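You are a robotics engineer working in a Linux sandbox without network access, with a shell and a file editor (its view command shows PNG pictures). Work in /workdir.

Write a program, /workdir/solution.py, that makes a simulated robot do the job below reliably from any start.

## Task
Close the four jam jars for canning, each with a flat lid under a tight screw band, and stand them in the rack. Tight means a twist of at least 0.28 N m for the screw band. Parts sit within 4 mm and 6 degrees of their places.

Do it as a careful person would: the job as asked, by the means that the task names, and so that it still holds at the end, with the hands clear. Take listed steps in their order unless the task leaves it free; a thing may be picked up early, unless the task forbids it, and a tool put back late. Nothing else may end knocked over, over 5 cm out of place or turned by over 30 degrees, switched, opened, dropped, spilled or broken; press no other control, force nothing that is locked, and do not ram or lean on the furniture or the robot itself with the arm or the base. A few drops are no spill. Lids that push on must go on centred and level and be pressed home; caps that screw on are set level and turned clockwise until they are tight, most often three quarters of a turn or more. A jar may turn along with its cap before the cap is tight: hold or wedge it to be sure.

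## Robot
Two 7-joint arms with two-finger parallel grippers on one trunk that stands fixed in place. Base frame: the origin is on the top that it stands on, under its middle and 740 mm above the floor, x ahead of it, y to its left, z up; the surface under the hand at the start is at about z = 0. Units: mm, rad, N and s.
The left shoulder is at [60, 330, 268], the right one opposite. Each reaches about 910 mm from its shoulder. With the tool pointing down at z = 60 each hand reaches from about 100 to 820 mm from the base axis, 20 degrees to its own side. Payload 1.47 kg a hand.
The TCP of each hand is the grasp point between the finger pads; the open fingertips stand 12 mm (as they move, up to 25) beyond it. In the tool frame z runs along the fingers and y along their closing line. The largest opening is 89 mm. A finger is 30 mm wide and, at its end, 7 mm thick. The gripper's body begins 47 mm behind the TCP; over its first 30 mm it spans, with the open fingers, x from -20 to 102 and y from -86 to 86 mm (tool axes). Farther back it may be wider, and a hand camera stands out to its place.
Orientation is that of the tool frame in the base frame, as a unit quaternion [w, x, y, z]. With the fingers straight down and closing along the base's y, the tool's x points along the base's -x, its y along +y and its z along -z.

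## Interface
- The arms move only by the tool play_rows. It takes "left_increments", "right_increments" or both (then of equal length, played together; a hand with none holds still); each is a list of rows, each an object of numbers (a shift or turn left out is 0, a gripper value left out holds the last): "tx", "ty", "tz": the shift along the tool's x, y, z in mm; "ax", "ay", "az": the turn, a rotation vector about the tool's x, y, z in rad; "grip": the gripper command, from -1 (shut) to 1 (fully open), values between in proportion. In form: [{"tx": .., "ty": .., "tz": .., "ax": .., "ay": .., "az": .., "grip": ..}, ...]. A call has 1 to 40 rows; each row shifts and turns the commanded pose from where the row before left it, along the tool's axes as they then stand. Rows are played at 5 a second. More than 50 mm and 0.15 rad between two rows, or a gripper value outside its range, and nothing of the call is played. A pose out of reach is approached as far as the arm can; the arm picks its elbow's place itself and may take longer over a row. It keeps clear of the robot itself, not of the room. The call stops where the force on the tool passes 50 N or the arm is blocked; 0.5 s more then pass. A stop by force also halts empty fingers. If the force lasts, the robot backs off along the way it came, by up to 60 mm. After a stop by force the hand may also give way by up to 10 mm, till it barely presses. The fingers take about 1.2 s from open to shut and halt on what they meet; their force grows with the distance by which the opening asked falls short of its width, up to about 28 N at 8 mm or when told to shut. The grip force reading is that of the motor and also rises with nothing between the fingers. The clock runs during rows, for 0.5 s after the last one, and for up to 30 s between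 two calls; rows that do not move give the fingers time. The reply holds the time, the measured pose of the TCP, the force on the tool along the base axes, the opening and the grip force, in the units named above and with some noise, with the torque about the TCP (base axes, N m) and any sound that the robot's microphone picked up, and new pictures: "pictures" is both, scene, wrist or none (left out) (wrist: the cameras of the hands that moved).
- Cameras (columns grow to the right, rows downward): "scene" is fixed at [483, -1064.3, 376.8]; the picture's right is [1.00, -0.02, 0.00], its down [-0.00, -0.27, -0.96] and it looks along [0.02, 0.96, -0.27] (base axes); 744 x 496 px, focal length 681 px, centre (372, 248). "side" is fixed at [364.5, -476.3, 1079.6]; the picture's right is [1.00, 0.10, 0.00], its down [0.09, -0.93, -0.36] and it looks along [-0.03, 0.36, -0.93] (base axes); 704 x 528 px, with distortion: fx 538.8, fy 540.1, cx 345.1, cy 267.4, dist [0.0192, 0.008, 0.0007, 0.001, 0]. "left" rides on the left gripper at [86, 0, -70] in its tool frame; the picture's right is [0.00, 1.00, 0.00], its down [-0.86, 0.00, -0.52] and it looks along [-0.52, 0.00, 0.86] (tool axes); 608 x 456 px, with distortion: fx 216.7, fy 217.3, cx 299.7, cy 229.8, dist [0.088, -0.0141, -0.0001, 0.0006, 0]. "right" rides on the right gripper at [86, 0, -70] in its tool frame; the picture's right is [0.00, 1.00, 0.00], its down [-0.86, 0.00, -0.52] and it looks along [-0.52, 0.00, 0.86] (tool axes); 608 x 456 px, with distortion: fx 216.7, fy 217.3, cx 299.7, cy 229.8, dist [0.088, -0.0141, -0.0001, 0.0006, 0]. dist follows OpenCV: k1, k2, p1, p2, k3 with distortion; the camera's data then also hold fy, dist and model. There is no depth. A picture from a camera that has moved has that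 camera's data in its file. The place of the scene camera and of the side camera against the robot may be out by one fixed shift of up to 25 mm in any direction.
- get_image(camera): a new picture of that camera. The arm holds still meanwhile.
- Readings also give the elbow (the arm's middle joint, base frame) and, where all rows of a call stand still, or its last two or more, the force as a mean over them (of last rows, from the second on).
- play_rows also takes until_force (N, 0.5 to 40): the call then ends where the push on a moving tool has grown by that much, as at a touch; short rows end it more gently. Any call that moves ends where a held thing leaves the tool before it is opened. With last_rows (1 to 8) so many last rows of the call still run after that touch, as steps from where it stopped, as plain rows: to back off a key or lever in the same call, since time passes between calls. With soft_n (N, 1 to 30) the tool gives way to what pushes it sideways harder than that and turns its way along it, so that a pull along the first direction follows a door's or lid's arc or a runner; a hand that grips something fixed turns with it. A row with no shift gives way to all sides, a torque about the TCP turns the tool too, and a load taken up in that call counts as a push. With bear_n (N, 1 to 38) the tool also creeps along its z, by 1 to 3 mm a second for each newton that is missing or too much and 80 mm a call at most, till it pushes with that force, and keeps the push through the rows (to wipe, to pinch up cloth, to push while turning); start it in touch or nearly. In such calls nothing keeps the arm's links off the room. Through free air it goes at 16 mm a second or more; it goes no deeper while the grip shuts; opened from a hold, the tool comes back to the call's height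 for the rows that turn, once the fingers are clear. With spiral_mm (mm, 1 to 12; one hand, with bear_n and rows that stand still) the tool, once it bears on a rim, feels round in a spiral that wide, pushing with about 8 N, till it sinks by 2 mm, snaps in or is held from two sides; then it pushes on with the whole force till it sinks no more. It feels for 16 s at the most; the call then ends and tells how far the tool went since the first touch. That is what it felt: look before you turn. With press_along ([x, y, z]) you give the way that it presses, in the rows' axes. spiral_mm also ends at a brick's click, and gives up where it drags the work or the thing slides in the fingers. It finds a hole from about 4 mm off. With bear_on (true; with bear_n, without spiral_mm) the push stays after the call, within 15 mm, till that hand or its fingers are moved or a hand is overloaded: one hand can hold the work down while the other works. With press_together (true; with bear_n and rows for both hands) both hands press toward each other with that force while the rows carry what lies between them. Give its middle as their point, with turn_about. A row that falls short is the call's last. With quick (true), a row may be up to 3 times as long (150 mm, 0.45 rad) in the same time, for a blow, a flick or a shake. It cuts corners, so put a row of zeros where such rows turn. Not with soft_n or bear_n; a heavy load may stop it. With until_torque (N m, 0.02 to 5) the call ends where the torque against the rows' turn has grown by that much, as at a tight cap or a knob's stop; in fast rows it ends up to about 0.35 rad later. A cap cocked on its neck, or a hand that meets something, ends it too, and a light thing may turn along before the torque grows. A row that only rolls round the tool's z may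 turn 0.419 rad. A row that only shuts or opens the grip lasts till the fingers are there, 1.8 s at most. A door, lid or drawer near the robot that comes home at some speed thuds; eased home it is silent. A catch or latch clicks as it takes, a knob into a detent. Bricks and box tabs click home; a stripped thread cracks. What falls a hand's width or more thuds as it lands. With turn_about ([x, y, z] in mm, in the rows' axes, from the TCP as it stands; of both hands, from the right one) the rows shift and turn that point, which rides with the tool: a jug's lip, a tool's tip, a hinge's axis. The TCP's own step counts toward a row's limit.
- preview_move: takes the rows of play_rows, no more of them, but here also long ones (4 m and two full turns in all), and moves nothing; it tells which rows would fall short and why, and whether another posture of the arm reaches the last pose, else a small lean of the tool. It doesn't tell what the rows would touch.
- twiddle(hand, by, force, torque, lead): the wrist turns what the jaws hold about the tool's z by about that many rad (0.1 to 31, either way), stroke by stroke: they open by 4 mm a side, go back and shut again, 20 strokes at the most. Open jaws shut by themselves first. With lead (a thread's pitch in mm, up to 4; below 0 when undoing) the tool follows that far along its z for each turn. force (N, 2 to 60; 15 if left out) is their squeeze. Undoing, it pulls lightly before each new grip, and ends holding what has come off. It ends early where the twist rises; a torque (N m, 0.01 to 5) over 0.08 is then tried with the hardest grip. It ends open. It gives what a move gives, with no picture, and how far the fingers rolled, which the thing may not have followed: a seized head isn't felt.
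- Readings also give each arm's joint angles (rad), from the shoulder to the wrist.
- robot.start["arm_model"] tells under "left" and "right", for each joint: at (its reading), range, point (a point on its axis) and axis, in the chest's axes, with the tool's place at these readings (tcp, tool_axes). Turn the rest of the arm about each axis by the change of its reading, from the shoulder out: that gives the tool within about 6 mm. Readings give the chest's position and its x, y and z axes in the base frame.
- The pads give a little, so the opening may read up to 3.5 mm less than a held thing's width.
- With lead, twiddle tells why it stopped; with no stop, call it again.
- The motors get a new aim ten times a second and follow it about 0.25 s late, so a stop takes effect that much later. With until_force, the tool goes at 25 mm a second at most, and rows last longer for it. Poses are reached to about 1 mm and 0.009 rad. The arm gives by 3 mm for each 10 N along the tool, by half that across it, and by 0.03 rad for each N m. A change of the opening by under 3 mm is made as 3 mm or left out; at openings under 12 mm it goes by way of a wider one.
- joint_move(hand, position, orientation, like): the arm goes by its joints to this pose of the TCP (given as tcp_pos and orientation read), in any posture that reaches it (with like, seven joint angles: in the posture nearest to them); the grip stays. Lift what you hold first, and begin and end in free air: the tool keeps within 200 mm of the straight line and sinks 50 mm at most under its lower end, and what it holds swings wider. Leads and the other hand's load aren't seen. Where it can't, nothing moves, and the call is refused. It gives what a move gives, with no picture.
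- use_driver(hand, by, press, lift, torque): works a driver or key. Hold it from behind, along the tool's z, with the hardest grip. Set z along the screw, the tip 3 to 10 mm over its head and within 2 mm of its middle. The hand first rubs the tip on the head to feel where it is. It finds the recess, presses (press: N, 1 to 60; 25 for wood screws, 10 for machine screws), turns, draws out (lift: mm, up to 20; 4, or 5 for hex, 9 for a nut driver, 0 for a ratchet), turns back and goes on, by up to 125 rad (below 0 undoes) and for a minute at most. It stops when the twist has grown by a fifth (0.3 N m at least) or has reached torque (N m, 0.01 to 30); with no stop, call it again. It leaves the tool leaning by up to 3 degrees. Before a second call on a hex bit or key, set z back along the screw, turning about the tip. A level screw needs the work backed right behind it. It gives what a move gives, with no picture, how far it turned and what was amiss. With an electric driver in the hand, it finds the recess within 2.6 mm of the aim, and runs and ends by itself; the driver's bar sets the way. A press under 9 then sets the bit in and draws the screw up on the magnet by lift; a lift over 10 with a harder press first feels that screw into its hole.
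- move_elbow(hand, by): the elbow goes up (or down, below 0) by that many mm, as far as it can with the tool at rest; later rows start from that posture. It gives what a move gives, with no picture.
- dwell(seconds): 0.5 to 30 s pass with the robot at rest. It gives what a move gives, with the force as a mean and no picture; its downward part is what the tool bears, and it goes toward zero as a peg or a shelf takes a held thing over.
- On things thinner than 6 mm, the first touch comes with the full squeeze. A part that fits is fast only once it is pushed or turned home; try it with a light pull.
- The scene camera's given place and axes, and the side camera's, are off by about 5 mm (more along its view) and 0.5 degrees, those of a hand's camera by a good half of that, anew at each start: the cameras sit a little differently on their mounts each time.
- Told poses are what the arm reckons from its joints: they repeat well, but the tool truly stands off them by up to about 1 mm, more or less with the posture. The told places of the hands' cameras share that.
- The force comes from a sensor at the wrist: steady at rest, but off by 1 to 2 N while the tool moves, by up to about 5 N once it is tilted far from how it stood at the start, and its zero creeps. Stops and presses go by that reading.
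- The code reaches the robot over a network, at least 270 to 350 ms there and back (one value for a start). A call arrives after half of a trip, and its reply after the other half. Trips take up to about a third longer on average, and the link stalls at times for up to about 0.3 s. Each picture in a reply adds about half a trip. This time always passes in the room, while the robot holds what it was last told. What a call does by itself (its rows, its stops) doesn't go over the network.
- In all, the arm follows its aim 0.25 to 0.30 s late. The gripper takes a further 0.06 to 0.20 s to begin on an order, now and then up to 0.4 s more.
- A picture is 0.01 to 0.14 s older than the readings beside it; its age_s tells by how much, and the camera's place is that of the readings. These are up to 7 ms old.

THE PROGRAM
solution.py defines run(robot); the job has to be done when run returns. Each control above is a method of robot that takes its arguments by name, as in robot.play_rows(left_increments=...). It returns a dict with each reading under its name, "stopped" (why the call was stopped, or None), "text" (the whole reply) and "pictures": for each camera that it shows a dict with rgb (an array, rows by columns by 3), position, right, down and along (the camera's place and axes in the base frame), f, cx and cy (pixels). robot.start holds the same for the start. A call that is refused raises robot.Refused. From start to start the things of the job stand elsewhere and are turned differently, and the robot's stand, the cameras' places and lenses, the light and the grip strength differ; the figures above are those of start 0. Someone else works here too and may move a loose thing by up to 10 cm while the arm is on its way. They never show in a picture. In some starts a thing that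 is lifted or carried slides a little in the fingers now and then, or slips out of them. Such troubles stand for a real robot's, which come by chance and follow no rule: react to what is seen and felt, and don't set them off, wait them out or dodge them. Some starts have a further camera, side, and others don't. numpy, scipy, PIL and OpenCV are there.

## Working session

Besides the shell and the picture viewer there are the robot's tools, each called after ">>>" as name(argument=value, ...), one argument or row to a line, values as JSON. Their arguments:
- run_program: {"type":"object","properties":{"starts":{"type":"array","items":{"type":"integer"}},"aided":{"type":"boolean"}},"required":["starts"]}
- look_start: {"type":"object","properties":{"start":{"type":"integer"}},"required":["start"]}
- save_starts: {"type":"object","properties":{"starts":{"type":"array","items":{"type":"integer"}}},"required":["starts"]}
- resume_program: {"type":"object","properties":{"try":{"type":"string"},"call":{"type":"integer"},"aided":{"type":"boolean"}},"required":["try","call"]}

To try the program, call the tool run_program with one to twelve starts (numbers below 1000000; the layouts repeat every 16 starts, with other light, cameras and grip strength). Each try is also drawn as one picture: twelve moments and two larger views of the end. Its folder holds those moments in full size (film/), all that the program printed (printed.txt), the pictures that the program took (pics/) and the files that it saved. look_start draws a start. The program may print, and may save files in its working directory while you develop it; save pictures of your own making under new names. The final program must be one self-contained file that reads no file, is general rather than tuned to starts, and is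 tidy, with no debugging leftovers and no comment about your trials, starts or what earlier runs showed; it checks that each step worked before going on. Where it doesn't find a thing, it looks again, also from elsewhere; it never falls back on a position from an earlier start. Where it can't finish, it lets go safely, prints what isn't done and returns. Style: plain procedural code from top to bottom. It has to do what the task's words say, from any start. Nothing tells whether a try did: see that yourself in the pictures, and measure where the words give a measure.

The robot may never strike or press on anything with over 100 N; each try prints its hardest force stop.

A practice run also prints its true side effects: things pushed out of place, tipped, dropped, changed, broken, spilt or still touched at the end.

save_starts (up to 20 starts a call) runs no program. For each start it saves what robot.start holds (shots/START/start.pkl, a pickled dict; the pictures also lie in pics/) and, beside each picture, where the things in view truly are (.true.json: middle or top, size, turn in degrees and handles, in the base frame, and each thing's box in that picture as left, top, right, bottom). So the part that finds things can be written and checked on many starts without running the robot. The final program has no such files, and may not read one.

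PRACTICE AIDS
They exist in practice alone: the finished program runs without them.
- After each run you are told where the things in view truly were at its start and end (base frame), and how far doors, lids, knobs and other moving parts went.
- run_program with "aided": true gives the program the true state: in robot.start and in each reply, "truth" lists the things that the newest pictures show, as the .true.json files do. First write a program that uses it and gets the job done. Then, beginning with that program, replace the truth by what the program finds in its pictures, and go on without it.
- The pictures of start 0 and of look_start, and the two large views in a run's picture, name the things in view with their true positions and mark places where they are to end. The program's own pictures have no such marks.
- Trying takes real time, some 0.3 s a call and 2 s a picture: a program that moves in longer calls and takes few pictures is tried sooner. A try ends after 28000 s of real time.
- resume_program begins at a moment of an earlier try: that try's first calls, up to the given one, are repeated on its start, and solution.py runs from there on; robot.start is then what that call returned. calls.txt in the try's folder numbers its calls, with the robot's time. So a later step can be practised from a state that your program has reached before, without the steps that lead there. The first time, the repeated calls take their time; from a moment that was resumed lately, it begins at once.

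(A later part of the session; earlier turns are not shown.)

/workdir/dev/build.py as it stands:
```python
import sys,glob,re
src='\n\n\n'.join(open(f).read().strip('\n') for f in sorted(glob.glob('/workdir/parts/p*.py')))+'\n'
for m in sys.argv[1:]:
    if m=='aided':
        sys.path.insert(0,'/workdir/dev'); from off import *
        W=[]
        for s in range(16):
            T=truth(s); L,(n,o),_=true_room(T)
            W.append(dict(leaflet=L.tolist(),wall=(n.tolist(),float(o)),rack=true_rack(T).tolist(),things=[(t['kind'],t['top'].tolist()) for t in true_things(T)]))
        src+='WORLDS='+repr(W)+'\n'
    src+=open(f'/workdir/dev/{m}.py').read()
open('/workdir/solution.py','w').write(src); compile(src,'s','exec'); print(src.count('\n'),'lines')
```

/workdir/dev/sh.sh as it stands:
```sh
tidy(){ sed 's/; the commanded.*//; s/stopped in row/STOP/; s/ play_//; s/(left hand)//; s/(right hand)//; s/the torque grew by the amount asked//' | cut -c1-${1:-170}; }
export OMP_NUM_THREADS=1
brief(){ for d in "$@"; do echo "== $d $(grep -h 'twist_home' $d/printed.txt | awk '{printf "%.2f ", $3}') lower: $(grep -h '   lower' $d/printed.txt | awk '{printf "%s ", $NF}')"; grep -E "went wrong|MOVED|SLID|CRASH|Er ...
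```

>>> run_program(
  starts=[5,12,9,3],
  aided=true,
)

```text
start 5: the program ran to its end; ended at 1128 s after 560 calls; force stops 0; side effects: none; picture: runs/030_start5/film.png
truly, at the start (base frame, mm): canning rack middle [298.0, -126.0, 27.0], turned -37.0 degrees; strawberry jam jar middle [274.0, 163.0, 38.0], turned 56.0 degrees; flat lid middle [182.0, 98.0, 22.0], turned -45.0 degrees; strawberry jam jar middle [447.0, -54.0, 38.0], turned -122.0 degrees; flat lid middle [592.0, -313.0, 22.0], turned -45.0 degrees; strawberry jam jar middle [80.0, 121.0, 38.0], turned -156.0 degrees; flat lid middle [115.0, 30.0, 22.0], turned -45.0 degrees; strawberry jam jar middle [484.0, -216.0, 38.0], turned 88.0 degrees; flat lid middle [525.0, -381.0, 22.0], turned -45.0 degrees; screw band middle [360.0, 26.0, 7.0], turned 26.0 degrees; screw band middle [708.0, -342.0, 7.0], turned 7.0 degrees; screw band middle [249.0, 326.0, 7.0], turned 135.0 degrees; screw band middle [607.0, -499.0, 7.0], turned 171.0 degrees; leaflet middle [553.0, 131.0, 133.0], turned -52.0 degrees
truly, at the end (base frame, mm): canning rack middle [298.0, -126.0, 27.0], turned -37.0 degrees; strawberry jam jar middle [361.0, -118.0, 46.0], turned 140.0 degrees; flat lid middle [307.0, -190.0, 84.0], turned -128.0 degrees; strawberry jam jar middle [236.0, -135.0, 46.0], turned -33.0 degrees; flat lid middle [236.0, -135.0, 84.0], turned 49.0 degrees; strawberry jam jar middle [307.0, -190.0, 46.0], turned 25.0 degrees; flat lid middle [289.0, -63.0, 84.0], turned 48.0 degrees; strawberry jam jar middle [288.0, -63.0, 46.0], turned -139.0 degrees; flat lid middle [361.0, -117.0, 84.0], turned 57.0 degrees; screw band middle [307.0, -190.0, 81.0], turned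 88.0 degrees; screw band middle [361.0, -118.0, 81.0], turned -79.0 degrees; screw band middle [288.0, -63.0, 81.0], turned -99.0 degrees; screw band middle [236.0, -135.0, 81.0], turned 154.0 degrees; leaflet middle [553.0, 131.0, 133.0], turned -52.0 degrees

start 12: the program ran to its end; ended at 1119 s after 545 calls; force stops 0; side effects: none; picture: runs/030_start12/film.png
truly, at the start (base frame, mm): canning rack middle [295.0, 284.0, 27.0], turned -154.0 degrees; strawberry jam jar middle [506.0, 247.0, 38.0], turned 57.0 degrees; flat lid middle [592.0, 313.0, 22.0], turned -135.0 degrees; strawberry jam jar middle [393.0, 115.0, 38.0], turned -60.0 degrees; flat lid middle [182.0, -98.0, 22.0], turned -135.0 degrees; strawberry jam jar middle [608.0, 490.0, 38.0], turned 60.0 degrees; flat lid middle [525.0, 381.0, 22.0], turned -135.0 degrees; strawberry jam jar middle [236.0, 64.0, 38.0], turned -34.0 degrees; flat lid middle [115.0, -30.0, 22.0], turned -135.0 degrees; screw band middle [436.0, 438.0, 7.0], turned -117.0 degrees; screw band middle [292.0, -180.0, 7.0], turned 90.0 degrees; screw band middle [726.0, 394.0, 7.0], turned 79.0 degrees; screw band middle [110.0, 199.0, 7.0], turned 141.0 degrees; leaflet middle [569.0, -34.0, 133.0], turned -144.0 degrees
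truly, at the end (base frame, mm): canning rack middle [295.0, 284.0, 27.0], turned -154.0 degrees; strawberry jam jar middle [316.0, 344.0, 46.0], turned -82.0 degrees; flat lid middle [316.0, 345.0, 84.0], turned 76.0 degrees; strawberry jam jar middle [235.0, 305.0, 46.0], turned -75.0 degrees; flat lid middle [275.0, 224.0, 84.0], turned 51.0 degrees; strawberry jam jar middle [355.0, 264.0, 46.0], turned -90.0 degrees; flat lid middle [355.0, 264.0, 84.0], turned 83.0 degrees; strawberry jam jar middle [275.0, 225.0, 46.0], turned 162.0 degrees; flat lid middle [235.0, 304.0, 84.0], turned -128.0 degrees; screw band middle [355.0, 264.0, 81.0], turned -132.0 degrees; screw band middle [275.0, 225.0, 81.0], turned 84.0 degrees; screw band middle [316.0, 344.0, 81.0], turned 46.0 degrees; screw band middle [235.0, 305.0, 81.0], turned -79.0 degrees; leaflet middle [569.0, -34.0, 133.0], turned -144.0 degrees

start 9: the program ran to its end; ended at 1133 s after 566 calls; force stops 0; side effects: none; picture: runs/030_start9/film.png
truly, at the start (base frame, mm): canning rack middle [449.0, 193.0, 27.0], turned 43.0 degrees; strawberry jam jar middle [325.0, 315.0, 38.0], turned -94.0 degrees; flat lid middle [628.0, 348.0, 22.0], turned -135.0 degrees; strawberry jam jar middle [376.0, -12.0, 38.0], turned 27.0 degrees; flat lid middle [218.0, -62.0, 22.0], turned -135.0 degrees; strawberry jam jar middle [413.0, 519.0, 38.0], turned -180.0 degrees; flat lid middle [560.0, 416.0, 22.0], turned -135.0 degrees; strawberry jam jar middle [266.0, 11.0, 38.0], turned 121.0 degrees; flat lid middle [150.0, 6.0, 22.0], turned -135.0 degrees; screw band middle [699.0, 299.0, 7.0], turned -119.0 degrees; screw band middle [223.0, 115.0, 7.0], turned 164.0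 degrees; screw band middle [562.0, 517.0, 7.0], turned 177.0 degrees; screw band middle [82.0, -120.0, 7.0], turned 96.0 degrees; leaflet middle [646.0, -42.0, 133.0], turned -127.0 degrees
truly, at the end (base frame, mm): canning rack middle [449.0, 193.0, 27.0], turned 43.0 degrees; strawberry jam jar middle [451.0, 258.0, 46.0], turned 162.0 degrees; flat lid middle [514.0, 192.0, 84.0], turned 115.0 degrees; strawberry jam jar middle [446.0, 129.0, 46.0], turned 78.0 degrees; flat lid middle [387.0, 197.0, 84.0], turned -61.0 degrees; strawberry jam jar middle [514.0, 192.0, 46.0], turned 18.0 degrees; flat lid middle [451.0, 258.0, 84.0], turned 106.0 degrees; strawberry jam jar middle [387.0, 196.0, 46.0], turned 59.0 degrees; flat lid middle [446.0, 130.0, 84.0], turned -42.0 degrees; screw band middle [514.0, 192.0, 81.0], turned -96.0 degrees; screw band middle [387.0, 196.0, 81.0], turned -146.0 degrees; screw band middle [451.0, 258.0, 81.0], turned -133.0 degrees; screw band middle [446.0, 129.0, 81.0], turned -20.0 degrees; leaflet middle [646.0, -42.0, 133.0], turned -127.0 degrees

start 3: the program ran to its end; ended at 1136 s after 590 calls; force stops 0; side effects: none; picture: runs/030_start3/film.png
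truly, at the start (base frame, mm): canning rack middle [380.0, -202.0, 27.0], turned 47.0 degrees; strawberry jam jar middle [217.0, 112.0, 38.0], turned 47.0 degrees; flat lid middle [182.0, 27.0, 22.0], turned -45.0 degrees; strawberry jam jar middle [301.0, -372.0, 38.0], turned 166.0 degrees; flat lid middle [592.0, -383.0, 22.0], turned -45.0 degrees; strawberry jam jar middle [-57.0, -145.0, 38.0], turned -137.0 degrees; flat lid middle [115.0, -41.0, 22.0], turned -45.0 degrees; strawberry jam jar middle [483.0, -346.0, 38.0], turned 15.0 degrees; flat lid middle [525.0, -451.0, 22.0], turned -45.0 degrees; screw band middle [71.0, 176.0, 7.0], turned -52.0 degrees; screw band middle [464.0, -521.0, 7.0], turned 45.0 degrees; screw band middle [141.0, -219.0, 7.0], turned -74.0 degrees; screw band middle [613.0, -527.0, 7.0], turned 174.0 degrees; leaflet middle [524.0, 41.0, 133.0], turned -48.0 degrees
truly, at the end (base frame, mm): canning rack middle [380.0, -202.0, 27.0], turned 47.0 degrees; strawberry jam jar middle [315.0, -205.0, 46.0], turned -137.0 degrees; flat lid middle [315.0, -205.0, 84.0], turned 158.0 degrees; strawberry jam jar middle [383.0, -265.0, 46.0], turned -40.0 degrees; flat lid middle [377.0, -139.0, 84.0], turned -37.0 degrees; strawberry jam jar middle [444.0, -200.0, 46.0], turned -25.0 degrees; flat lid middle [382.0, -265.0, 84.0], turned 19.0 degrees; strawberry jam jar middle [378.0, -140.0, 46.0], turned 47.0 degrees; flat lid middle [444.0, -201.0, 84.0], turned -130.0 degrees; screw band middle [315.0, -205.0, 81.0], turned -81.0 degrees; screw band middle [444.0, -200.0, 81.0], turned 35.0 degrees; screw band middle [383.0, -265.0, 81.0], turned 126.0 degrees; screw band middle [378.0, -140.0, 81.0], turned -17.0 degrees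; leaflet middle [524.0, 41.0, 133.0], turned -48.0 degrees
```

```bash
cd /workdir; source dev/sh.sh; N=6 W=150 brief runs/030_*; for d in runs/030_*; do grep -E "^TAKE.*80.5" $d/printed.txt | awk '{printf "%s ", $(NF-2)}'; echo; done; python dev/build.py; rm -rf /tmp/parts_030; cp -r parts /tmp/parts_030
```

```text
== runs/030_start12 0.49 0.44 0.51 0.54  lower: 1.0 0.4 1.3 -0.0 0.2 0.1 0.7 -0.1 0.9 -0.3 0.5 -0.7 1.8 0.1 0.3 0.9 0.0 
      1    SLID [-0.4 -0.1  6.5] by [ 0.4 -0.  -1.7] lean -0.030 [('jar', array([-0.1,  0.3, 53.4]), 0, -159.0), ('lid', array([ 0.7, -0.5, 15.4]), 0, 14.0), 
      1    SLID [ 3.5 -0.2  9. ] by [ 3.5 -0.2  0.5] lean -0.019 [('jar', array([ 3.5, -0.5, 52. ]), 1, -144.0), ('lid', array([ 2.7, -0.9, 14. ]), 1, 29.0), 
      1    SLID [0.1 0.  5.8] by [ 1.1 -0.6 -2.7] lean -0.040 [('jar', array([ 0.2, -0.3, 52.7]), 0, -145.0), ('lid', array([-0.3,  0.5, 14.7]), 0, 13.0), ('b
      1    SLID [1.  0.1 6.9] by [ 2.5 -0.5 -2.6] lean 0.048 [('lid', array([-2. ,  0. , 15.4]), 0, 73.0), ('jar', array([-1.2,  0.6, 53.4]), 0, -176.0), ('ba
      1 All four jars are closed tight and stand in the rack.
== runs/030_start3 0.55 0.72 0.62 0.51  lower: 0.2 1.8 6.7 -0.1 -0.8 0.6 0.2 -0.3 -0.2 0.0 0.5 0.3 0.1 0.5 -0.2 0.4 0.7 0.4 0.3 -0.2 
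      1    MOVED jar [ -37. -132.   76.] [ -56.5 -144.    76. ] [('jar', [-57.0, -145.0, 38.0], 0, -137.0)]
      1 All four jars are closed tight and stand in the rack.
== runs/030_start5 0.60 0.58 0.53 0.56  lower: 0.3 0.3 0.5 -0.3 0.7 1.7 0.3 0.4 0.1 0.4 -0.1 0.2 1.1 3.0 1.1 0.2 0.8 -0.1 
      1 All four jars are closed tight and stand in the rack.
== runs/030_start9 0.59 0.50 0.50 0.41  lower: 2.6 0.2 1.2 1.1 1.3 0.1 0.1 0.0 0.3 0.0 0.9 0.3 2.5 -0.0 -1.2 1.4 -0.4 
      1   [131] joint_move r REFUSED it found no way there; nothing moved [ 176. -549.  605.] [-1.37, -1.14, -0.02, 2.16, -2.76, -0.63, 0.97]
      1    SLID [0.3 0.5 4.8] by [ 2.2  0.6 -3. ] lean -0.044 [('lid', array([-0.8, -0.3, 14.8]), 0, -6.0), ('jar', array([ 0.1, -0.4, 51.8]), 0, -103.0), ('b
      1    SLID [ 0.6  0.7 11.6] by [0.6 0.7 3.1] lean -0.025 [('lid', array([ 0.1,  0.8, 16.4]), 1, 69.0), ('jar', array([ 0.2,  0.8, 54.4]), 1, -28.0), ('ba
      1 A step went wrong: the jar is not where it was
      1    SLID [0.6 0.8 6.9] by [ 2.3  0.5 -1.6] lean 0.001 [('jar', array([-0.2, -0.2, 49.6]), 0, -59.0), ('lid', array([-0.2, -0.2, 12.6]), 0, -179.0), ('b
      1 All four jars are closed tight and stand in the rack.
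0.2 0.4 -0.2 0.6 
0.2 0.4 -0.2 0.6 
0.2 0.4 -0.2 0.6 
0.2 0.4 -0.2 0.6 
2056 lines
```

```bash
cd /workdir; cat parts/p15_read.py parts/p20_kin.py parts/p40_cam.py parts/p45_room.py parts/p50_rack.py
```

```text
# ---------------------------------------------------------------- readings

def call(control, **arguments):
    """Use one of the robot's controls and keep its readings."""
    reply = getattr(state["robot"], control)(**arguments)
    if "left_tcp_pos" in reply:
        state["reading"] = reply
    return reply


def place_of(hand):
    return np.array(state["reading"][hand + "_tcp_pos"], float)


def axes_of(hand):
    return Rotation.from_quat(np.roll(state["reading"][hand + "_orientation"], -1)).as_matrix()


def joints(hand):
    return np.array(state["reading"][hand + "_joint angles"], float)


def opening_of(hand):
    return min(state["reading"][hand + "_gripper_width"], FULL_OPENING)


# ---------------------------------------------------------------- arm model

def link_motions(points, axes, angles):
    """Turn and shift of each link, from the base out, for each row of joint angles."""
    spin = np.tile(np.eye(3), (len(angles), 1, 1))
    shift = np.zeros((len(angles), 3))
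    motions = [(spin, shift)]
    for point, axis, angle in zip(points, axes, angles.T):
        step = turn(angle[:, None] * axis)
        shift = shift + np.einsum("nij,nj->ni", spin, point - step @ point)
        spin = spin @ step
        motions.append((spin, shift))
    return motions


def string_balls(capsules):
    """Rows of (link, x, y, z, radius) that fill the capsules."""
    balls = []
    for link, a, b, radius in capsules:
        count = int(np.ceil(length(np.subtract(a, b)) / radius)) + 1
        balls += [(link, *middle, radius) for middle in np.linspace(a, b, count)]
    return np.array(balls)


def read_arm(start, hand):
    """The arm's joints, tool and links as they stand with all joints at zero."""
    model = start["arm_model"][hand]
    chest = np.array(start["chest position"])
    points = np.array(model["point"]) + chest
    axes = np.array(model["axis"]) / length(np.array(model["axis"]))[:, None]
    motions = [(spin[0], shift[0]) for spin, shift in link_motions(points, axes, -np.array([model["at"]]))]
    spin, shift = motions[7]
    balls = string_balls(ARM_CAPSULES)
    balls[:, 1:4] = balls[:, 1:4] * [1, MIRROR[hand], 1] + points[0]
    return {
        "points": np.array([s @ point + t for (s, t), point in zip(motions, points)]),
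        "axes": np.array([s @ axis for (s, _), axis in zip(motions, axes)]),
        "tcp": spin @ (np.array(model["tcp"]) + chest) + shift,
        "tool": turn(turn_vector(spin @ np.array(model["tool_axes"]).T)),
        "range": np.array(model["range"]),
        "shoulder": points[0],
        "balls": balls,
    }


def forward(hand, angles):
    """TCP places, tool axes and link motions for rows of joint angles."""
    arm = state["arms"][hand]
    motions = link_motions(arm["points"], arm["axes"], np.atleast_2d(angles))
    spin, shift = motions[7]
    return spin @ arm["tcp"] + shift, spin @ arm["tool"], motions


def solve(hand, places, axes, seeds):
    """Joint angles near the seeds for the poses, and whether each of them reaches its pose."""
    arm = state["arms"][hand]
    angles = np.array(np.atleast_2d(seeds), float)
    lever = 300.0
    for _ in range(25):
        tcp, tool, motions = forward(hand, angles)
        error = np.hstack([(places - tcp) / lever, turn_vector(axes @ tool.transpose(0, 2, 1))])
        if np.abs(error).max() < 1e-4:
            break
        columns = []
        for (spin, shift), point, axis in zip(motions, arm["points"], arm["axes"]):
            along = spin @ axis
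            columns.append(np.hstack([np.cross(along, tcp - spin @ point - shift) / lever, along]))
        jacobian = np.stack(columns, 2)
        square = jacobian @ jacobian.transpose(0, 2, 1) + 1e-3 * np.eye(6)
        step = (jacobian.transpose(0, 2, 1) @ np.linalg.solve(square, error[..., None]))[..., 0]
        angles += step / np.maximum(1, np.abs(step).max(1, keepdims=True) / 0.3)
    return angles, np.abs(error).max(1) < 2e-3


def elbow_up(hand, places, axes, swings=0.0, rolls=0.0):
    """Postures that come close to the poses, as seeds: the elbow swung from straight up, the forearm rolled."""
    arm = state["arms"][hand]
    upper, fore = arm["points"][3] - arm["points"][1], arm["points"][5] - arm["points"][3]
    offset, _, tool_length = np.abs(arm["tcp"] - arm["points"][5])
    side = np.sign(np.cos(rolls))
    offset = side * offset
    wrist = places - tool_length * axes[:, :, 2] - arm["shoulder"]
    out = heading(bearing(wrist))
    pitch = np.arctan2((axes[:, :, 2] * out).sum(1), -axes[:, 2, 2]).clip(-0.7, 1.4)
    radius, height = length(wrist[:, :2]) - offset * np.cos(pitch), wrist[:, 2] - offset * np.sin(pitch)
    a, b, c = length(upper), length(fore), np.hypot(radius, height)
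    rise = np.arccos(np.clip((a * a + c * c - b * b) / (2 * a * c), -1, 1))
    bend = np.arccos(np.clip((c * c - a * a - b * b) / (2 * a * b), -1, 1))
    angles = np.zeros((len(places), 7))
    angles[:, 0] = MIRROR[hand] * bearing(wrist) - 0.7 * swings
    angles[:, 2], angles[:, 4] = swings, rolls - 0.4 * swings
    angles[:, 1] = np.arctan2(radius, height) - rise - np.arctan2(upper[0], upper[2])
    angles[:, 3] = bend + np.arctan2(upper[0], upper[2]) - np.arctan2(fore[0], fore[2])
    angles[:, 5] = side * (np.pi - pitch - angles[:, 1] - angles[:, 3])
    rest = forward(hand, angles)[1].transpose(0, 2, 1) @ axes
    angles[:, 6] = MIRROR[hand] * np.arctan2(rest[:, 1, 0] - rest[:, 0, 1], rest[:, 0, 0] + rest[:, 1, 1])
    return angles


def joint_room(hand, angles):
    """How far the postures are from a joint's end or from a stretched elbow."""
    low, high = state["arms"][hand]["range"].T
    return np.minimum(np.minimum(angles - low, high - angles).min(-1), angles[..., 3] - 0.55)


def hand_balls(opening):
    """Balls round the gripper and its camera, in tool axes."""
    half, tip = opening / 2, tip_length(opening)
    capsules = [(7, (3, -28, -66), (3, 28, -66), 27), (7, (0, -16, -110), (0, 16, -110), 38),
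                (7, (91, 0, -77), (91, 0, -77), 21), (7, (50, 0, -112), (70, 0, -98), 13)]
    for side in (-1, 1):
        capsules += [(7, (-10, side * (half + 4), tip - 6), (10, side * (half + 4), tip - 6), 6),
                     (7, (-8, side * (half + 8), tip - 22), (8, side * (half + 8), tip - 22), 9),
                     (7, (0, side * (half + 16), tip - 45), (0, side * (half + 34), tip - 73), 14),
                     (7, (-44, side * 9, -87), (-44, side * 9, -102), 21)]
    return string_balls(capsules)


def load_balls(hold):
    """Balls round the edges of a held thing, in tool axes. They count as link 8."""
    up = tool_down(0.0, hold["lean"])[2]
    across = np.cross([0, 1, 0], up)
    kind = hold["thing"]["kind"]
    size = 10.0 if kind == "jar" else 7.0
    ring = (RADIUS[kind] + 1 - size) * heading(np.arange(10) * np.pi / 5)[:, :2] @ [across, (0, 1, 0)]
    depths = (15, 42, BAND_HOME - size) if kind == "jar" else (HEIGHT[kind] / 2,)
    return np.array([(8, *(hold["offset"] - depth * up + point), size) for depth in depths for point in ring])


def arm_balls(hand, angles, opening, hold=None):
    """Middles, radii and link numbers of the balls round an arm and what it holds."""
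    tcp, tool, motions = forward(hand, angles)
    links, gripper = state["arms"][hand]["balls"], hand_balls(opening)
    if hold:
        gripper = np.vstack([gripper, load_balls(hold)])
    middles = [links[links[:, 0] == link, 1:4] @ spin.transpose(0, 2, 1) + shift[:, None]
               for link, (spin, shift) in enumerate(motions)]
    middles.append(gripper[:, 1:4] @ tool.transpose(0, 2, 1) + tcp[:, None])
    balls = np.vstack([links, gripper])
    return np.concatenate(middles, 1), balls[:, 4], balls[:, 0]


def balls_now(hand):
    return arm_balls(hand, joints(hand), opening_of(hand), state["holds"][hand])

# ---------------------------------------------------------------- pictures

def project(picture, points):
    """Pixel places of points; those that the lens cannot show land far outside."""
    local = (points - picture["position"]) @ picture["axes"]
    depth = np.maximum(local[..., 2], 1e-6)
    x, y = local[..., 0] / depth, local[..., 1] / depth
    square = x * x + y * y
    k1, k2, p1, p2, k3 = picture.get("dist", np.zeros(5))
    gain = 1 + square * (k1 + square * (k2 + square * k3))
    column = picture["cx"] + picture["f"] * (x * gain + 2 * p1 * x * y + p2 * (square + 2 * x * x))
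    row = picture["cy"] + picture["fy"] * (y * gain + 2 * p2 * x * y + p1 * (square + 2 * y * y))
    return np.where((square < 3.5)[..., None], np.stack([column, row], -1), -1e4)


def sample(image, pixels):
    """Values of a float image at pixel places; not a number outside it."""
    grid = pixels.reshape(-1, pixels.shape[-2], 2).astype(np.float32)
    values = [cv2.remap(image, part, None, cv2.INTER_LINEAR, borderValue=(np.nan,) * 4)
              for part in np.array_split(grid, len(grid) // 30000 + 1)]
    return np.concatenate(values).reshape(pixels.shape[:-1] + image.shape[2:])


def ramp(values, zero, one):
    return np.clip((values - zero) / (one - zero), 0, 1)


def cover(mask, picture, points):
    """Clear the mask where the convex body through the points shows in the picture."""
    pixels = project(picture, points).reshape(-1, 2)
    pixels = pixels[pixels[:, 0] > -9e3]
    if len(pixels) > 2:
        cv2.fillConvexPoly(mask, cv2.convexHull(pixels.astype(np.int32)), 0)


def clear_of_robot(picture):
    """Mask of the pixels that show neither the robot nor what it holds."""
    mask = np.ones(picture["rgb"].shape[:2], np.uint8)
    bodies = [(state["post"][:, 1:4], state["post"][:, 4])]
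    for hand in HANDS:
        middles, radii, links = balls_now(hand)
        bodies.append((middles[0], radii))
        cover(mask, picture, middles[0, links == 8])
    rays = np.array([ray for ray in itertools.product((-1, 0, 1), repeat=3) if any(ray)], float)
    rays /= length(rays)[:, None]
    for middles, radii in bodies:
        for middle, radius in zip(middles, radii):
            if length(middle - picture["position"]) > radius + 25:
                cover(mask, picture, middle + (1.05 * radius + 3) * rays)
    return mask


def hues(picture):
    """How much redder, yellower, warmer and lighter than the table's wood each pixel is."""
    r, g, b = np.log(picture["tones"]).transpose(2, 0, 1)
    return r - g, 2 * g - r - b, r - b, g.copy()


def develop(raw, camera):
    """A picture with its colours as ratios to those of the table's wood, and with maps of the things' colours."""
    picture = dict(raw, camera=camera, fy=raw.get("fy", raw["f"]))
    picture["told"] = (np.array(raw["position"]), np.stack([raw["right"], raw["down"], raw["along"]], 1))
    remount(picture, state["mounts"].get(camera, np.zeros(6)))
    picture["clear"] = clear_of_robot(picture)
    logs = np.log(cv2.GaussianBlur(raw["rgb"].astype(np.float32), (0, 0), 0.7) + 6)
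    across = np.stack(np.meshgrid(np.arange(50, 750, 10), np.arange(-400, 400, 10), [0]), -1)[:, :, 0]
    table = sample(np.dstack([logs, picture["clear"]]), project(picture, across)).reshape(-1, 4)
    table = table[table[:, 3] == 1, :3]
    if len(table) < 100:
        table = logs[picture["clear"] > 0]
    red, blue = table[:, 0] - table[:, 1], table[:, 2] - table[:, 1]
    brown = (red > 0.14) & (red < 0.65) & (blue < -0.08)
    picture["tones"] = np.exp(logs - np.median(table[brown] if brown.sum() > 30 else table, 0))
    red, yellow, warm, light = hues(picture)
    picture.update(gold=ramp(yellow, 0.08, 0.18) * ramp(red, 0.02, -0.04), jam=ramp(yellow, -0.12, -0.25),
                   steel=ramp(warm, -0.2, -0.5) * ramp(np.abs(yellow + 0.03), 0.19, 0.1) * ramp(light, -0.7, -0.2))
    return picture


def remount(picture, mount):
    """Correct the camera's told place by a shift and a turn in its own axes."""
    position, axes = picture["told"]
    picture["position"] = position + axes @ mount[:3]
    picture["axes"] = axes @ turn(mount[3:])


def masked(picture, image):
    return np.where(picture["clear"] > 0, image, np.nan).astype(np.float32)


def patch(middle, reach, cell):
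    """A level square grid of points."""
    steps = np.arange(-reach, reach + cell / 2, cell)
    return middle + np.stack(np.meshgrid(steps, steps, [0.0]), -1)[:, :, 0]


def ring_mean(values, inner, outer):
    """For each cell of a grid, the mean over a ring round it; not a number where much of the ring is unseen."""
    radii = length(patch(0, int(outer), 1))
    ring = ((radii >= inner) & (radii <= outer)).astype(np.float32)
    total, seen = (cv2.filter2D(layer.astype(np.float32), -1, ring / ring.sum(), borderType=cv2.BORDER_CONSTANT)
                   for layer in (np.nan_to_num(values), np.isfinite(values)))
    return total / np.where(seen > 0.7, seen, np.nan)


def peaks(scores, least, spacing):
    """Cells of a grid whose score is the best far around, the highest first."""
    scores = np.nan_to_num(scores) + 1e-6 * chance.random(scores.shape)
    cells = np.argwhere((scores > least) & (scores == ndimage.maximum_filter(scores, 2 * int(spacing) + 1)))
    return sorted(map(tuple, cells), key=lambda cell: -scores[cell])


def placed(poses, points):
    """Points of a body set down at each of the poses (x, y, yaw)."""
    x, y, yaw = np.moveaxis(np.asarray(poses, float)[..., None], -2, 0)
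    u, v, w = points.T
    return np.stack([x + u * np.cos(yaw) - v * np.sin(yaw), y + u * np.sin(yaw) + v * np.cos(yaw), w + 0 * x], -1)


def climb(score, guess, steps, rounds):
    """Pattern search: the best parameters near a guess and their score."""
    pattern = np.array(list(itertools.product((0, -1, 1), repeat=len(steps)))) * steps
    for _ in range(8 * rounds):
        scores = score(guess + pattern)
        guess = guess + pattern[scores.argmax()]
        if scores.argmax() == 0:
            pattern, rounds = pattern / 2, rounds - 1
            if rounds == 0:
                break
    return guess, scores.max()


# ---------------------------------------------------------------- the room

def find_leaflet(pictures):
    """Pose of the standing leaflet, from the outline of its pale sheet."""
    paper = [masked(picture, ramp(red, -0.08, -0.17) * ramp(yellow, 0.2, 0.1) * ramp(warm, -0.9, -0.7)
                    * ramp(cv2.dilate(light, None), -0.35, 0.35))
             for picture, (red, yellow, warm, light) in zip(pictures, map(hues, pictures))]
    share = np.linspace(0.06, 0.94, 12)[:, None]
    outline = np.vstack([SHEET[k - 1] + share * (SHEET[k] - SHEET[k - 1]) for k in range(4)])
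    inward = np.repeat([SHEET[k - 2] - SHEET[k - 1] for k in range(4)], len(share), 0)
    inward /= length(inward)[:, None]

    def contrast(poses, width):
        inside = placed(poses, outline + width * inward)
        outside = placed(poses, (outline - width * inward).clip([-np.inf, -np.inf, 0]))
        return sum(np.nan_to_num(sample(image, project(picture, inside)) - sample(image, project(picture, outside)))
                   for picture, image in zip(pictures, paper)).mean(-1)

    poses = np.array(list(itertools.product(range(150, 900, 25), range(-600, 601, 25), np.arange(-3.1, 3.1, 0.13))))
    poses = poses[(heading(poses[:, 2] + np.pi / 2)[:, :2] * (poses[:, :2] - [150, 0])).sum(1) > 100]
    leads = poses[np.argsort(-np.concatenate([contrast(batch, 25) for batch in np.array_split(poses, 20)]))[:12]]
    fits = [climb(lambda tried: sum(contrast(tried, width) for width in (5, 10, 18)), lead, [12, 12, 0.06], 3)
            for lead in leads]
    return max(fits, key=lambda fit: fit[1])[0]


def find_wall(pictures, leaflet):
    """Rows of normal and distance for the lines that may be the table's back edge, where the wall rises."""
    xs, ys = np.arange(-750, 751, 4.0), np.arange(-250, 550, 4.0)
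    grid = placed(leaflet, np.stack(np.meshgrid(xs, ys, [0.0]), -1).reshape(-1, 3)).reshape(len(ys), len(xs), 3)
    views = [sample(masked(picture, ramp(red, -0.22, -0.12) * ramp(yellow, 0.25, 0.15)), project(picture, grid))
             for picture, (red, yellow, _, _) in zip(pictures, map(hues, pictures))]
    seen = np.isfinite(views).sum(0)
    wood = np.nansum(views, 0) / np.where(seen, seen, np.nan)
    steps = sum(np.nan_to_num(np.roll(wood, rows, 0) - np.roll(wood, -rows, 0)) for rows in (2, 5, 10))
    backs, skews = np.array(list(itertools.product(range(96, 232, 4), np.arange(-0.33, 0.34, 0.015)))).T
    lines = (backs / np.cos(skews))[:, None] + np.tan(skews)[:, None] * xs
    scores = steps[np.searchsorted(ys + 2, lines), np.arange(len(xs))].sum(1)
    likely = np.flatnonzero(scores >= scores.max() - 0.07 * abs(scores.max()))
    kept = [scores.argmax(), likely[skews[likely].argmin()], likely[skews[likely].argmax()]]
    normals = heading(leaflet[2] + skews[kept] + np.pi / 2)
    distances = [normals @ at_height(leaflet, 0) + backs[kept] - 10]
    distances += [normals @ arm["shoulder"] + 140 for arm in state["arms"].values()]
    return np.column_stack([normals, np.max(distances, 0)])


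def hide_leaflet(picture):
    """Keep the leaflet, whose drawings look like the things, out of the search."""
    corners = np.vstack([SHEET, SHEET[:2] * [1, -1, 1]]) * 1.03
    edges = np.vstack([np.linspace(a, b, 12) for a, b in itertools.combinations(corners, 2)])
    cover(picture["clear"], picture, placed(state["leaflet"], edges))


# ---------------------------------------------------------------- the rack

def ring_top(ring):
    return placed(state["rack"], RINGS)[ring] + JAR_TOPS[RACKED] * UP


def drum(thing, margin):
    """Points on a drum round a thing, from its top down to the table."""
    axes = turn(thing["tilt"])
    rim = thing["top"] + (RADIUS[thing["kind"]] + margin) * heading(np.arange(0, 6.2, 0.4)) @ axes.T
    foot = rim - HEIGHT[thing["kind"]] * axes[:, 2]
    return np.vstack([rim, foot, foot * [1, 1, 0]])


def hide_jars(picture):
    """Keep the jars, which may stand in front of the rack's dots, out of the search for these."""
    for jar in lying("jar"):
        cover(picture["clear"], picture, drum(jar, 1.5))


def find_dots(picture, middle, reach):
    """Places, at the height of the rack's plate, of dark dots on steel."""
    grid = patch(at_height(middle, DOTS[0, 2]), reach, 1.0)
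    pixels = project(picture, grid)
    light, steel = (sample(masked(picture, image), pixels) for image in (hues(picture)[3], picture["steel"]))
    around = ring_mean(light, 6.5, 9.5)
    dots = []
    for row, column in peaks((around - ring_mean(light, 0, 3.5)) * (ring_mean(steel, 6.5, 9.5) > 0.5), 0.6, 8):
        window = np.s_[max(row - 7, 0):row + 8, max(column - 7, 0):column + 8]
        dark = np.nan_to_num(ramp(np.exp(light[window] - around[row, column]), 0.65, 0.35))
        if dark.sum() > 15:
            dots.append(np.average(grid[window].reshape(-1, 3), 0, dark.ravel()))
    return np.reshape(dots, (-1, 3))


def fit_rack(picture, middle, reach):
    """The rack's pose in a picture with the pixel places and the numbers of its dots, or None."""
    dots = find_dots(picture, middle, reach)
    poses = []
    for a, b in np.argwhere(np.abs(cdist(dots, dots) - apart(DOTS[0], DOTS[1])) < 3):
        for k in range(4):
            yaw = bearing(dots[b] - dots[a]) - bearing(DOTS[(k + 1) % 4] - DOTS[k])
            poses.append([*(dots[a] - placed([0, 0, yaw], DOTS)[k])[:2], yaw])
    if not poses:
        return None
    poses = np.array(poses)
    poses[:, 2] = middle[2] + wrap(4 * (poses[:, 2] - middle[2])) / 4
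    gaps = length(placed(poses, DOTS)[:, :, None] - dots)
    plate = project(picture, placed(poses, patch(PLATE_TOP * UP, 70, 14).reshape(-1, 3)))
    wood = np.nan_to_num(sample(masked(picture, np.hypot(*hues(picture)[:2]) < 0.1), plate)).mean(1)
    best = (ramp(gaps.min(2), 10, 3).sum(1) - 6 * wood - apart(poses, middle) / reach).argmax()
    numbers = np.flatnonzero(gaps[best].min(1) < 8)
    if len(numbers) < 3 or wood[best] > 0.25:
        return None
    dots = dots[gaps[best, numbers].argmin(1)]
    pose = least_squares(lambda tried: (placed(tried, DOTS[numbers]) - dots).ravel(), poses[best],
                         loss="soft_l1", f_scale=0.4, x_scale=[1, 1, 0.02]).x
    return {"pose": pose, "pixels": project(picture, dots), "numbers": numbers, "picture": picture}


def fit_mount(fits):
    """The correction to a camera's mount with which its views of the rack agree, the rack's pose and the error left."""
    def errors(tried):
        for fit in fits:
            remount(fit["picture"], tried[:6])
        return np.concatenate([*((project(fit["picture"], placed(tried[6:], DOTS[fit["numbers"]])) - fit["pixels"]).ravel()
                                 for fit in fits), 0.2 * tried[:6] / scales[:6]])

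    scales = np.array([3, 3, 3, 0.006, 0.006, 0.006, 3, 3, 0.02])
    best = least_squares(errors, [0] * 6 + list(fits[0]["pose"]), loss="soft_l1", f_scale=0.25, x_scale=scales).x
    return best[:6], best[6:], np.percentile(np.abs(errors(best)), 80)


def turn_to_handles(pictures, pose):
    """The rack's pose, a quarter turn on where that puts its wire handles along x."""
    wires = np.array(list(itertools.product((-113, 113), range(-24, 25, 4), [51.0])))
    poses = np.array([pose, pose + np.pi / 2 * UP])
    return poses[np.argmax(sum(np.nan_to_num(sample(masked(picture, cv2.dilate(picture["steel"], np.ones((5, 5)))),
                                                    project(picture, placed(poses, wires)))).sum(1)
                               for picture in pictures))]
```

```bash
cd /workdir; cat parts/p55_things.py parts/p59_survey.py
```

```text
# ---------------------------------------------------------------- jars, lids and bands

def edge_points(picture, rims, top, axes, reach):
    """Rays to the sharpest edges near a thing's expected rims, each with its rim's radius and depth."""
    spokes = heading(np.arange(0, 2 * np.pi, 0.08)) @ axes.T
    facing = (spokes * (picture["position"] - top - rims[0][1] * spokes)).sum(1) > 0
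    steps, found = np.arange(-reach, reach + 0.01, 0.1), []
    for mix, radius, near, far in rims:
        depths = np.where(facing, near, far)
        points = top - depths[:, None, None] * axes[:, 2] + (radius + steps)[:, None] * spokes[:, None]
        profiles = sample(picture["tones"], project(picture, points)) @ mix
        falls = np.nan_to_num(-ndimage.gaussian_filter1d(profiles, 5, order=1, mode="nearest"))
        rays = points[np.arange(len(spokes)), falls.argmax(1)] - picture["position"]
        found.append(np.column_stack([rays, np.full(len(rays), radius), depths])[falls.max(1) > 0.003])
    return np.vstack(found), len(rims) * len(spokes)


def trace(picture, aspect, top, axes=np.eye(3), free=2):
    """Fit a thing's rims to a picture: its top, its axes and the share of the rims that fits.

    The first so many of x, y, z, the tilt about y and the tilt about x are free.
    """
    def errors(change):
        change = np.pad(change, (0, 5 - free))
        normal = (axes @ turn([change[4], change[3], 0]))[:, 2]
        middles = top + axes @ change[:3] - edges[:, 4:] * normal - picture["position"]
        return length(edges[:, :3] * (middles @ normal / (edges[:, :3] @ normal))[:, None] - middles) - edges[:, 3]

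    for reach in (5.5, 3.0, 2.0):
        edges, count = edge_points(picture, RIMS[aspect], top, axes, reach)
        if len(edges) < count / 4:
            return top, axes, 0.0
        fit = least_squares(errors, np.zeros(free), loss="cauchy", f_scale=reach / 7, x_scale=[1, 1, 1, 0.03, 0.03][:free])
        change = np.pad(fit.x, (0, 5 - free))
        top, axes = top + axes @ change[:3], axes @ turn([change[4], change[3], 0])
    return top, axes, (np.abs(fit.fun) < 0.7).sum() / count


def spot(pictures, kind, middle, reach, least, doubt=0.03):
    """Places at the height of middle at which the top of such a thing seems to be, with their scores.

    Steep views count most; where the views add up to less than doubt, the score is lowered.
    """
    cell, (colour, rings) = 3.0 if reach > 300 else 1.5, MARKS[kind]
    grid = patch(middle, reach, cell)
    total, weights = np.zeros((2, *grid.shape[:2]))
    for picture in pictures:
        image, rays = masked(picture, picture[colour]), picture["position"] - grid
        layers = {depth: sample(image, project(picture, grid - depth * UP)) for depth in {ring[1] for ring in rings}}
        scores = sum(share * ring_mean(layers[depth], inner / cell, outer / cell) for share, depth, inner, outer in rings)
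        steepness = np.isfinite(scores) * (rays[..., 2] / length(rays)) ** 4
        total, weights = total + steepness * np.nan_to_num(scores), weights + steepness
    scores = total / np.maximum(weights, doubt)
    return [(grid[cell], scores[cell]) for cell in peaks(scores, least, 30 / cell)]


def jar_skin(outline):
    """Points on a jar, their normals as long as the area round them, and what the colours count there."""
    rows = []
    for a, b, votes in outline:
        ends = np.linspace(a, b, int(length(np.subtract(a, b)) / 6) + 2)
        for (radius, z), (wider, higher) in zip((ends[1:] + ends[:-1]) / 2, np.diff(ends, axis=0)):
            rows += [(*(radius * spoke + z * UP), *(radius * np.pi / 9 * (wider * UP - higher * spoke)), *votes)
                     for spoke in heading(np.arange(18) * np.pi / 9 + z)]
    return np.split(np.array(rows), [3, 6], 1)


def jar_judge(pictures, jar, place):
    """A function that tells how well a jar near a place fits the pictures, for places of its jam and tilts.

    It counts against a pose where the jar would point downward, or sink into the table or one of the other jars.
    """
    def judge(middles, tilts):
        axes = turn(np.atleast_2d(tilts)).transpose(0, 2, 1)
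        skin, total = np.atleast_2d(middles)[:, None] + points @ axes, 0
        for picture, colours in zip(pictures, maps):
            rays = picture["position"] - skin
            sizes = (normals @ axes * rays).sum(2).clip(0) / length(rays) ** 3
            total += (sizes * np.nansum(sample(colours, project(picture, skin)) * votes, 2)).sum(1)
        gaps = np.min([skin[..., 2]] + [np.maximum(apart(skin, other["top"]) - RADIUS["jar"], skin[..., 2] - other["top"][2])
                                        for other in others], (0, 2))
        return total / usual_size + 0.02 * np.minimum(gaps + 2, 0) - (length(tilts) > 1.61)

    (points, normals, votes), maps = jar_skin(OUTLINES[face(jar)]), []
    others = [other for other in lying("jar") if other is not jar]
    usual_size = sum((1.4 * RADIUS["jar"] / length(picture["position"] - place)) ** 2 for picture in pictures)
    for picture in pictures:
        seen = picture["clear"].astype(np.float32)
        for other in others:
            cover(seen, picture, drum(other, 4))
        maps.append(cv2.blur(np.dstack([seen * picture[colour] for colour in ("jam", "gold", "steel")] + [seen]), (3, 3)))
    return judge


def jam_to_top(jar, tilt):
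    return (JAR_TOPS[jar["stage"]] - JAM_MIDDLE) * turn(tilt)[:, 2]


def fit_tilted(pictures, jar, place):
    """The top and the tilt of a jar that lies any way with its jam near a place, and how well that fits."""
    judge, on_side = jar_judge(pictures, jar, place), np.array([1.5, 0, 0])
    middle, _ = climb(lambda middles: judge(middles, on_side) + judge(middles, -on_side), place, [10, 10, 10], 3)
    tilts = patch(np.zeros(3), 1.6, 0.2)
    scores = judge(middle, tilts.reshape(-1, 3)).reshape(tilts.shape[:2])
    guesses = [np.zeros(3)] + [tilts[cell] for cell in peaks(scores, -np.inf, 2)[:5]]
    pose, score = max((climb(lambda poses: judge(poses[:, :3], poses[:, 3:] @ np.eye(2, 3)),
                             np.append(middle, guess[:2]), [3, 3, 3, 0.1, 0.1], 3) for guess in guesses),
                      key=lambda fit: fit[1])
    tilt = np.append(pose[3:], 0)
    return pose[:3] + jam_to_top(jar, tilt), tilt, score


# ---------------------------------------------------------------- looking around

def handiest(place):
    return sorted(HANDS, key=lambda hand: abs(apart(place, state["arms"][hand]["shoulder"]) - 450))


def toward(hand, place, z):
    """The point at a height that lies as nearly above a place as the hand gets with ease."""
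    shoulder = state["arms"][hand]["shoulder"]
    reach = np.clip(apart(place, shoulder), 320, 740 - 0.85 * z)
    return at_height(shoulder + reach * heading(bearing(place - shoulder)), z)


def look_around(hand, place, rolls):
    """Pictures from a place, with the camera turned from outward by each of the rolls that it can reach."""
    rest(OTHER[hand])
    hold, pictures = state["holds"][hand], []
    for roll in sorted(rolls, reverse=bool(joints(hand)[6] * MIRROR[hand] < 0)):
        yaws = bearing(place - state["arms"][hand]["shoulder"]) + roll + np.array([0, 0.4, -0.4])
        axes = np.array([tool_down(yaw, hold["lean"] if hold else 0.0, yaw) for yaw in yaws])
        ways = ways_through(hand, [(np.tile(place, (3, 1)), axes, opening_of(hand), hold)], balls_now(OTHER[hand]))
        ways = sorted((way for way in ways if way["room"] > 8), key=lambda way: way["cost"] + 5 * (way["choice"] > 0))
        if ways and travel(hand, ways[0]["postures"][0]):
            pictures.append(snap(hand))
    return pictures


def learn_room():
    """Find the leaflet and the wall, with the hands only raised and turned on the spot. Gives the pictures."""
    first = [develop(raw, camera) for camera, raw in state["robot"].start["pictures"].items() if camera != "side"]
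    pictures = []
    for hand in HANDS:
        call("move_elbow", hand=hand, by=300)
        rise(hand, 360, 40)
    for hand in HANDS:
        for roll in sorted((-2.1, 0.0, 2.1), reverse=bool(joints(hand)[6] > 0)):
            postures = np.linspace(joints(hand), [*joints(hand)[:6], roll], 12)
            if ball_gap(*arm_balls(hand, postures, opening_of(hand))[:2], *balls_now(OTHER[hand])[:2]).min() > 2 * ARM_GAP:
                screw(hand, MIRROR[hand] * (roll - postures[0, 6]), 0.0, 0.3, np.zeros(3))
                pictures.append(snap(hand))
    state["leaflet"] = find_leaflet(first + pictures)
    for picture in first + pictures:
        hide_leaflet(picture)
    state["wall"] = find_wall(first + pictures, state["leaflet"])
    state["rests"] = {hand: find_rest(hand) for hand in HANDS}
    return pictures


def find_rack(pictures):
    """Note the rack's pose from the picture that shows most of its dots, where one shows enough."""
    for picture in pictures:
        if "rack" not in picture:
            picture["rack"] = (fit_rack(picture, at_height(picture["position"], 0), 450) if state["rack"] is None
                               else fit_rack(picture, state["rack"], 260))
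    fits = sorted((picture["rack"] for picture in pictures if picture["rack"]), key=lambda fit: -len(fit["numbers"]))
    if fits and len(fits[0]["numbers"]) >= max(9 - 2 * len(racked()), 4):
        move_rack(fits[0]["pose"] if racked() else turn_to_handles(pictures, fits[0]["pose"]))


def calibrate(hand):
    """Measure how a hand's camera sits on its mount, from views of the rack from all sides. Gives the pictures."""
    for z in (150, 220, 320):
        pictures = look_around(hand, toward(hand, state["rack"], z), (-2.35, -0.8, 0.8, 2.35))
        fits = [fit for fit in (fit_rack(picture, state["rack"], 210) for picture in pictures)
                if fit and len(fit["numbers"]) >= 7]
        if len(fits) >= 3:
            mount, pose, error = fit_mount(fits)
            if error < 0.6 and length(mount[:3]) < 15:
                state["mounts"][hand] = mount
                move_rack(turn_to_handles(pictures, pose))
                return pictures
    raise Trouble(f"the {hand} camera's views of the rack do not agree")


def levels(thing):
    """The heights at which a thing's top may be found; the last one is that on the bare table."""
    if thing["kind"] == "jar":
        return (JAR_TOPS[thing["stage"]],)
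    return (LID_ON_STAND, HEIGHT["lid"]) if thing["kind"] == "lid" else (HEIGHT["band"],)


def wipe(pictures, things):
    """Take the colours of things out of the pictures, so that they cannot pass for other things."""
    for picture, thing in itertools.product(pictures, things):
        for kind in MARKS if thing["kind"] == "jar" else [thing["kind"]]:
            cover(picture[MARKS[kind][0]], picture, drum(thing, 4))


def find_tilted(pictures, jar):
    """Note the pose of a jar where the pictures show it anywhere but upright on the table."""
    for place, _ in spot(pictures, "tilted jar", at_height(WORK_MIDDLE, RING_TOP), WORK_REACH, 0.6, 0.3)[:3]:
        views = [picture for picture in sorted(pictures, key=lambda picture: length(picture["position"] - place))
                 if sample(masked(picture, picture["jam"]), project(picture, place[None]))[0] > 0.5]
        if len(views) > 1 and not jar["found"]:
            top, tilt, score = fit_tilted(views[:6], jar, place)
            if score > SURE["tilted jar"] and (length(tilt) > SLIGHT or top[2] > JAR_TOPS[jar["stage"]] + 5):
                jar.update(top=top, tilt=tilt * (length(tilt) > SLIGHT), found=True)
                wipe(pictures, [jar])


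def take_stock(pictures):
    """Give the missing things the places at which the pictures show their like, the plainest first.

    An open jar looks much alike from all sides, so it is taken to stand upright till that has proved wrong.
    """
    least = 0.62 - 0.05 * min(state["searches"], SEARCHES)
    for picture in pictures:
        remount(picture, state["mounts"][picture["camera"]])
    wipe(pictures, lying())
    for thing in missing():
        if thing["stage"] >= BANDED or face(thing) == "jar" and thing["losses"] > (0 if state["searches"] else 1):
            find_tilted(pictures, thing)
    sightings = [(score, kind, top) for kind, z in {(face(thing), z) for thing in missing() for z in levels(thing)}
                 for top, score in spot(pictures, kind, at_height(WORK_MIDDLE, z), WORK_REACH, least, 0.3)
                 if wall_gap(top) > 0]
    for _, kind, top in sorted(sightings, key=lambda sighting: -sighting[0]):
        alike = [thing for thing in missing() if face(thing) == kind and top[2] in levels(thing)]
        if (alike and all(apart(top, thing["top"]) > 35 for thing in lying())
                and any(apart(place, top) < 10 for place, _ in spot(pictures, kind, top, 54, least - 0.07, 0.3))):
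            thing = min(alike, key=lambda thing: apart(thing["top"], top))
            thing.update(top=top, tilt=np.zeros(3), found=True)
            wipe(pictures, [thing])
            if top[2] == LID_ON_STAND:
                state["stands"].append((at_height(top, LID_ON_STAND - HEIGHT["lid"]), 28))
            else:
                state["footprints"].append(top)


def survey(pictures):
    """Look from one place after another, first near what has got lost, till the rack and all the things are found."""
    lost = [thing["top"] for thing in missing() if thing["top"].any()]
    if state["rack"] is not None and not state["rack_found"]:
        lost.insert(0, state["rack"])
    lookouts = [(hand, toward(hand, place, 250)) for place in lost for hand in handiest(place)]
    if state["searches"] < SEARCHES:
        lookouts += [(hand, np.array([x, -MIRROR[hand] * y, 330.0 - 40 * state["searches"]]))
                     for x, y in LOOKOUTS for hand in HANDS]
    for hand, place in lookouts:
        if (missing() or not state["rack_found"]) and not state["holds"][OTHER[hand]]:
            pictures = pictures[-18:] + look_around(hand, place, (-2.2, 0.0, 2.2))
            if not state["rack_found"]:
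                find_rack(pictures)
            if state["rack"] is not None:
                for camera in HANDS:
                    pictures += [] if camera in state["mounts"] else calibrate(camera)
                take_stock(pictures)
    state["searches"] = state["searches"] + 1 if missing() or not state["rack_found"] else 0
    if state["rack"] is None:
        raise Trouble("the rack is not to be seen")


def search_again():
    """Have the table searched once more. A jar that does not show as it should may have lost its topmost part."""
    for jar in missing():
        if jar["stage"] in (LIDDED, BANDED):
            jar["stage"] -= 1
            state["things"].append(new_thing(NEXT_PART[jar["stage"]], jar["top"], False))
    survey([])


def check_rack():
    """Take a last look at the jars in the rack."""
    unseen = racked()
    for hand in handiest(state["rack"]):
        if unseen:
            pictures = look_around(hand, toward(hand, state["rack"], 240), (0.0, 2.4))
            sightings = spot(pictures, "band", at_height(state["rack"], JAR_TOPS[RACKED]), 150, 0.6)
            unseen = [jar for jar in unseen if all(apart(top, jar["top"]) > 8 for top, _ in sightings)]
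    for jar in unseen:
        jar.update(stage=TIGHTENED, found=False)
    if unseen:
        raise Trouble("not all jars are seen in their rings")
```

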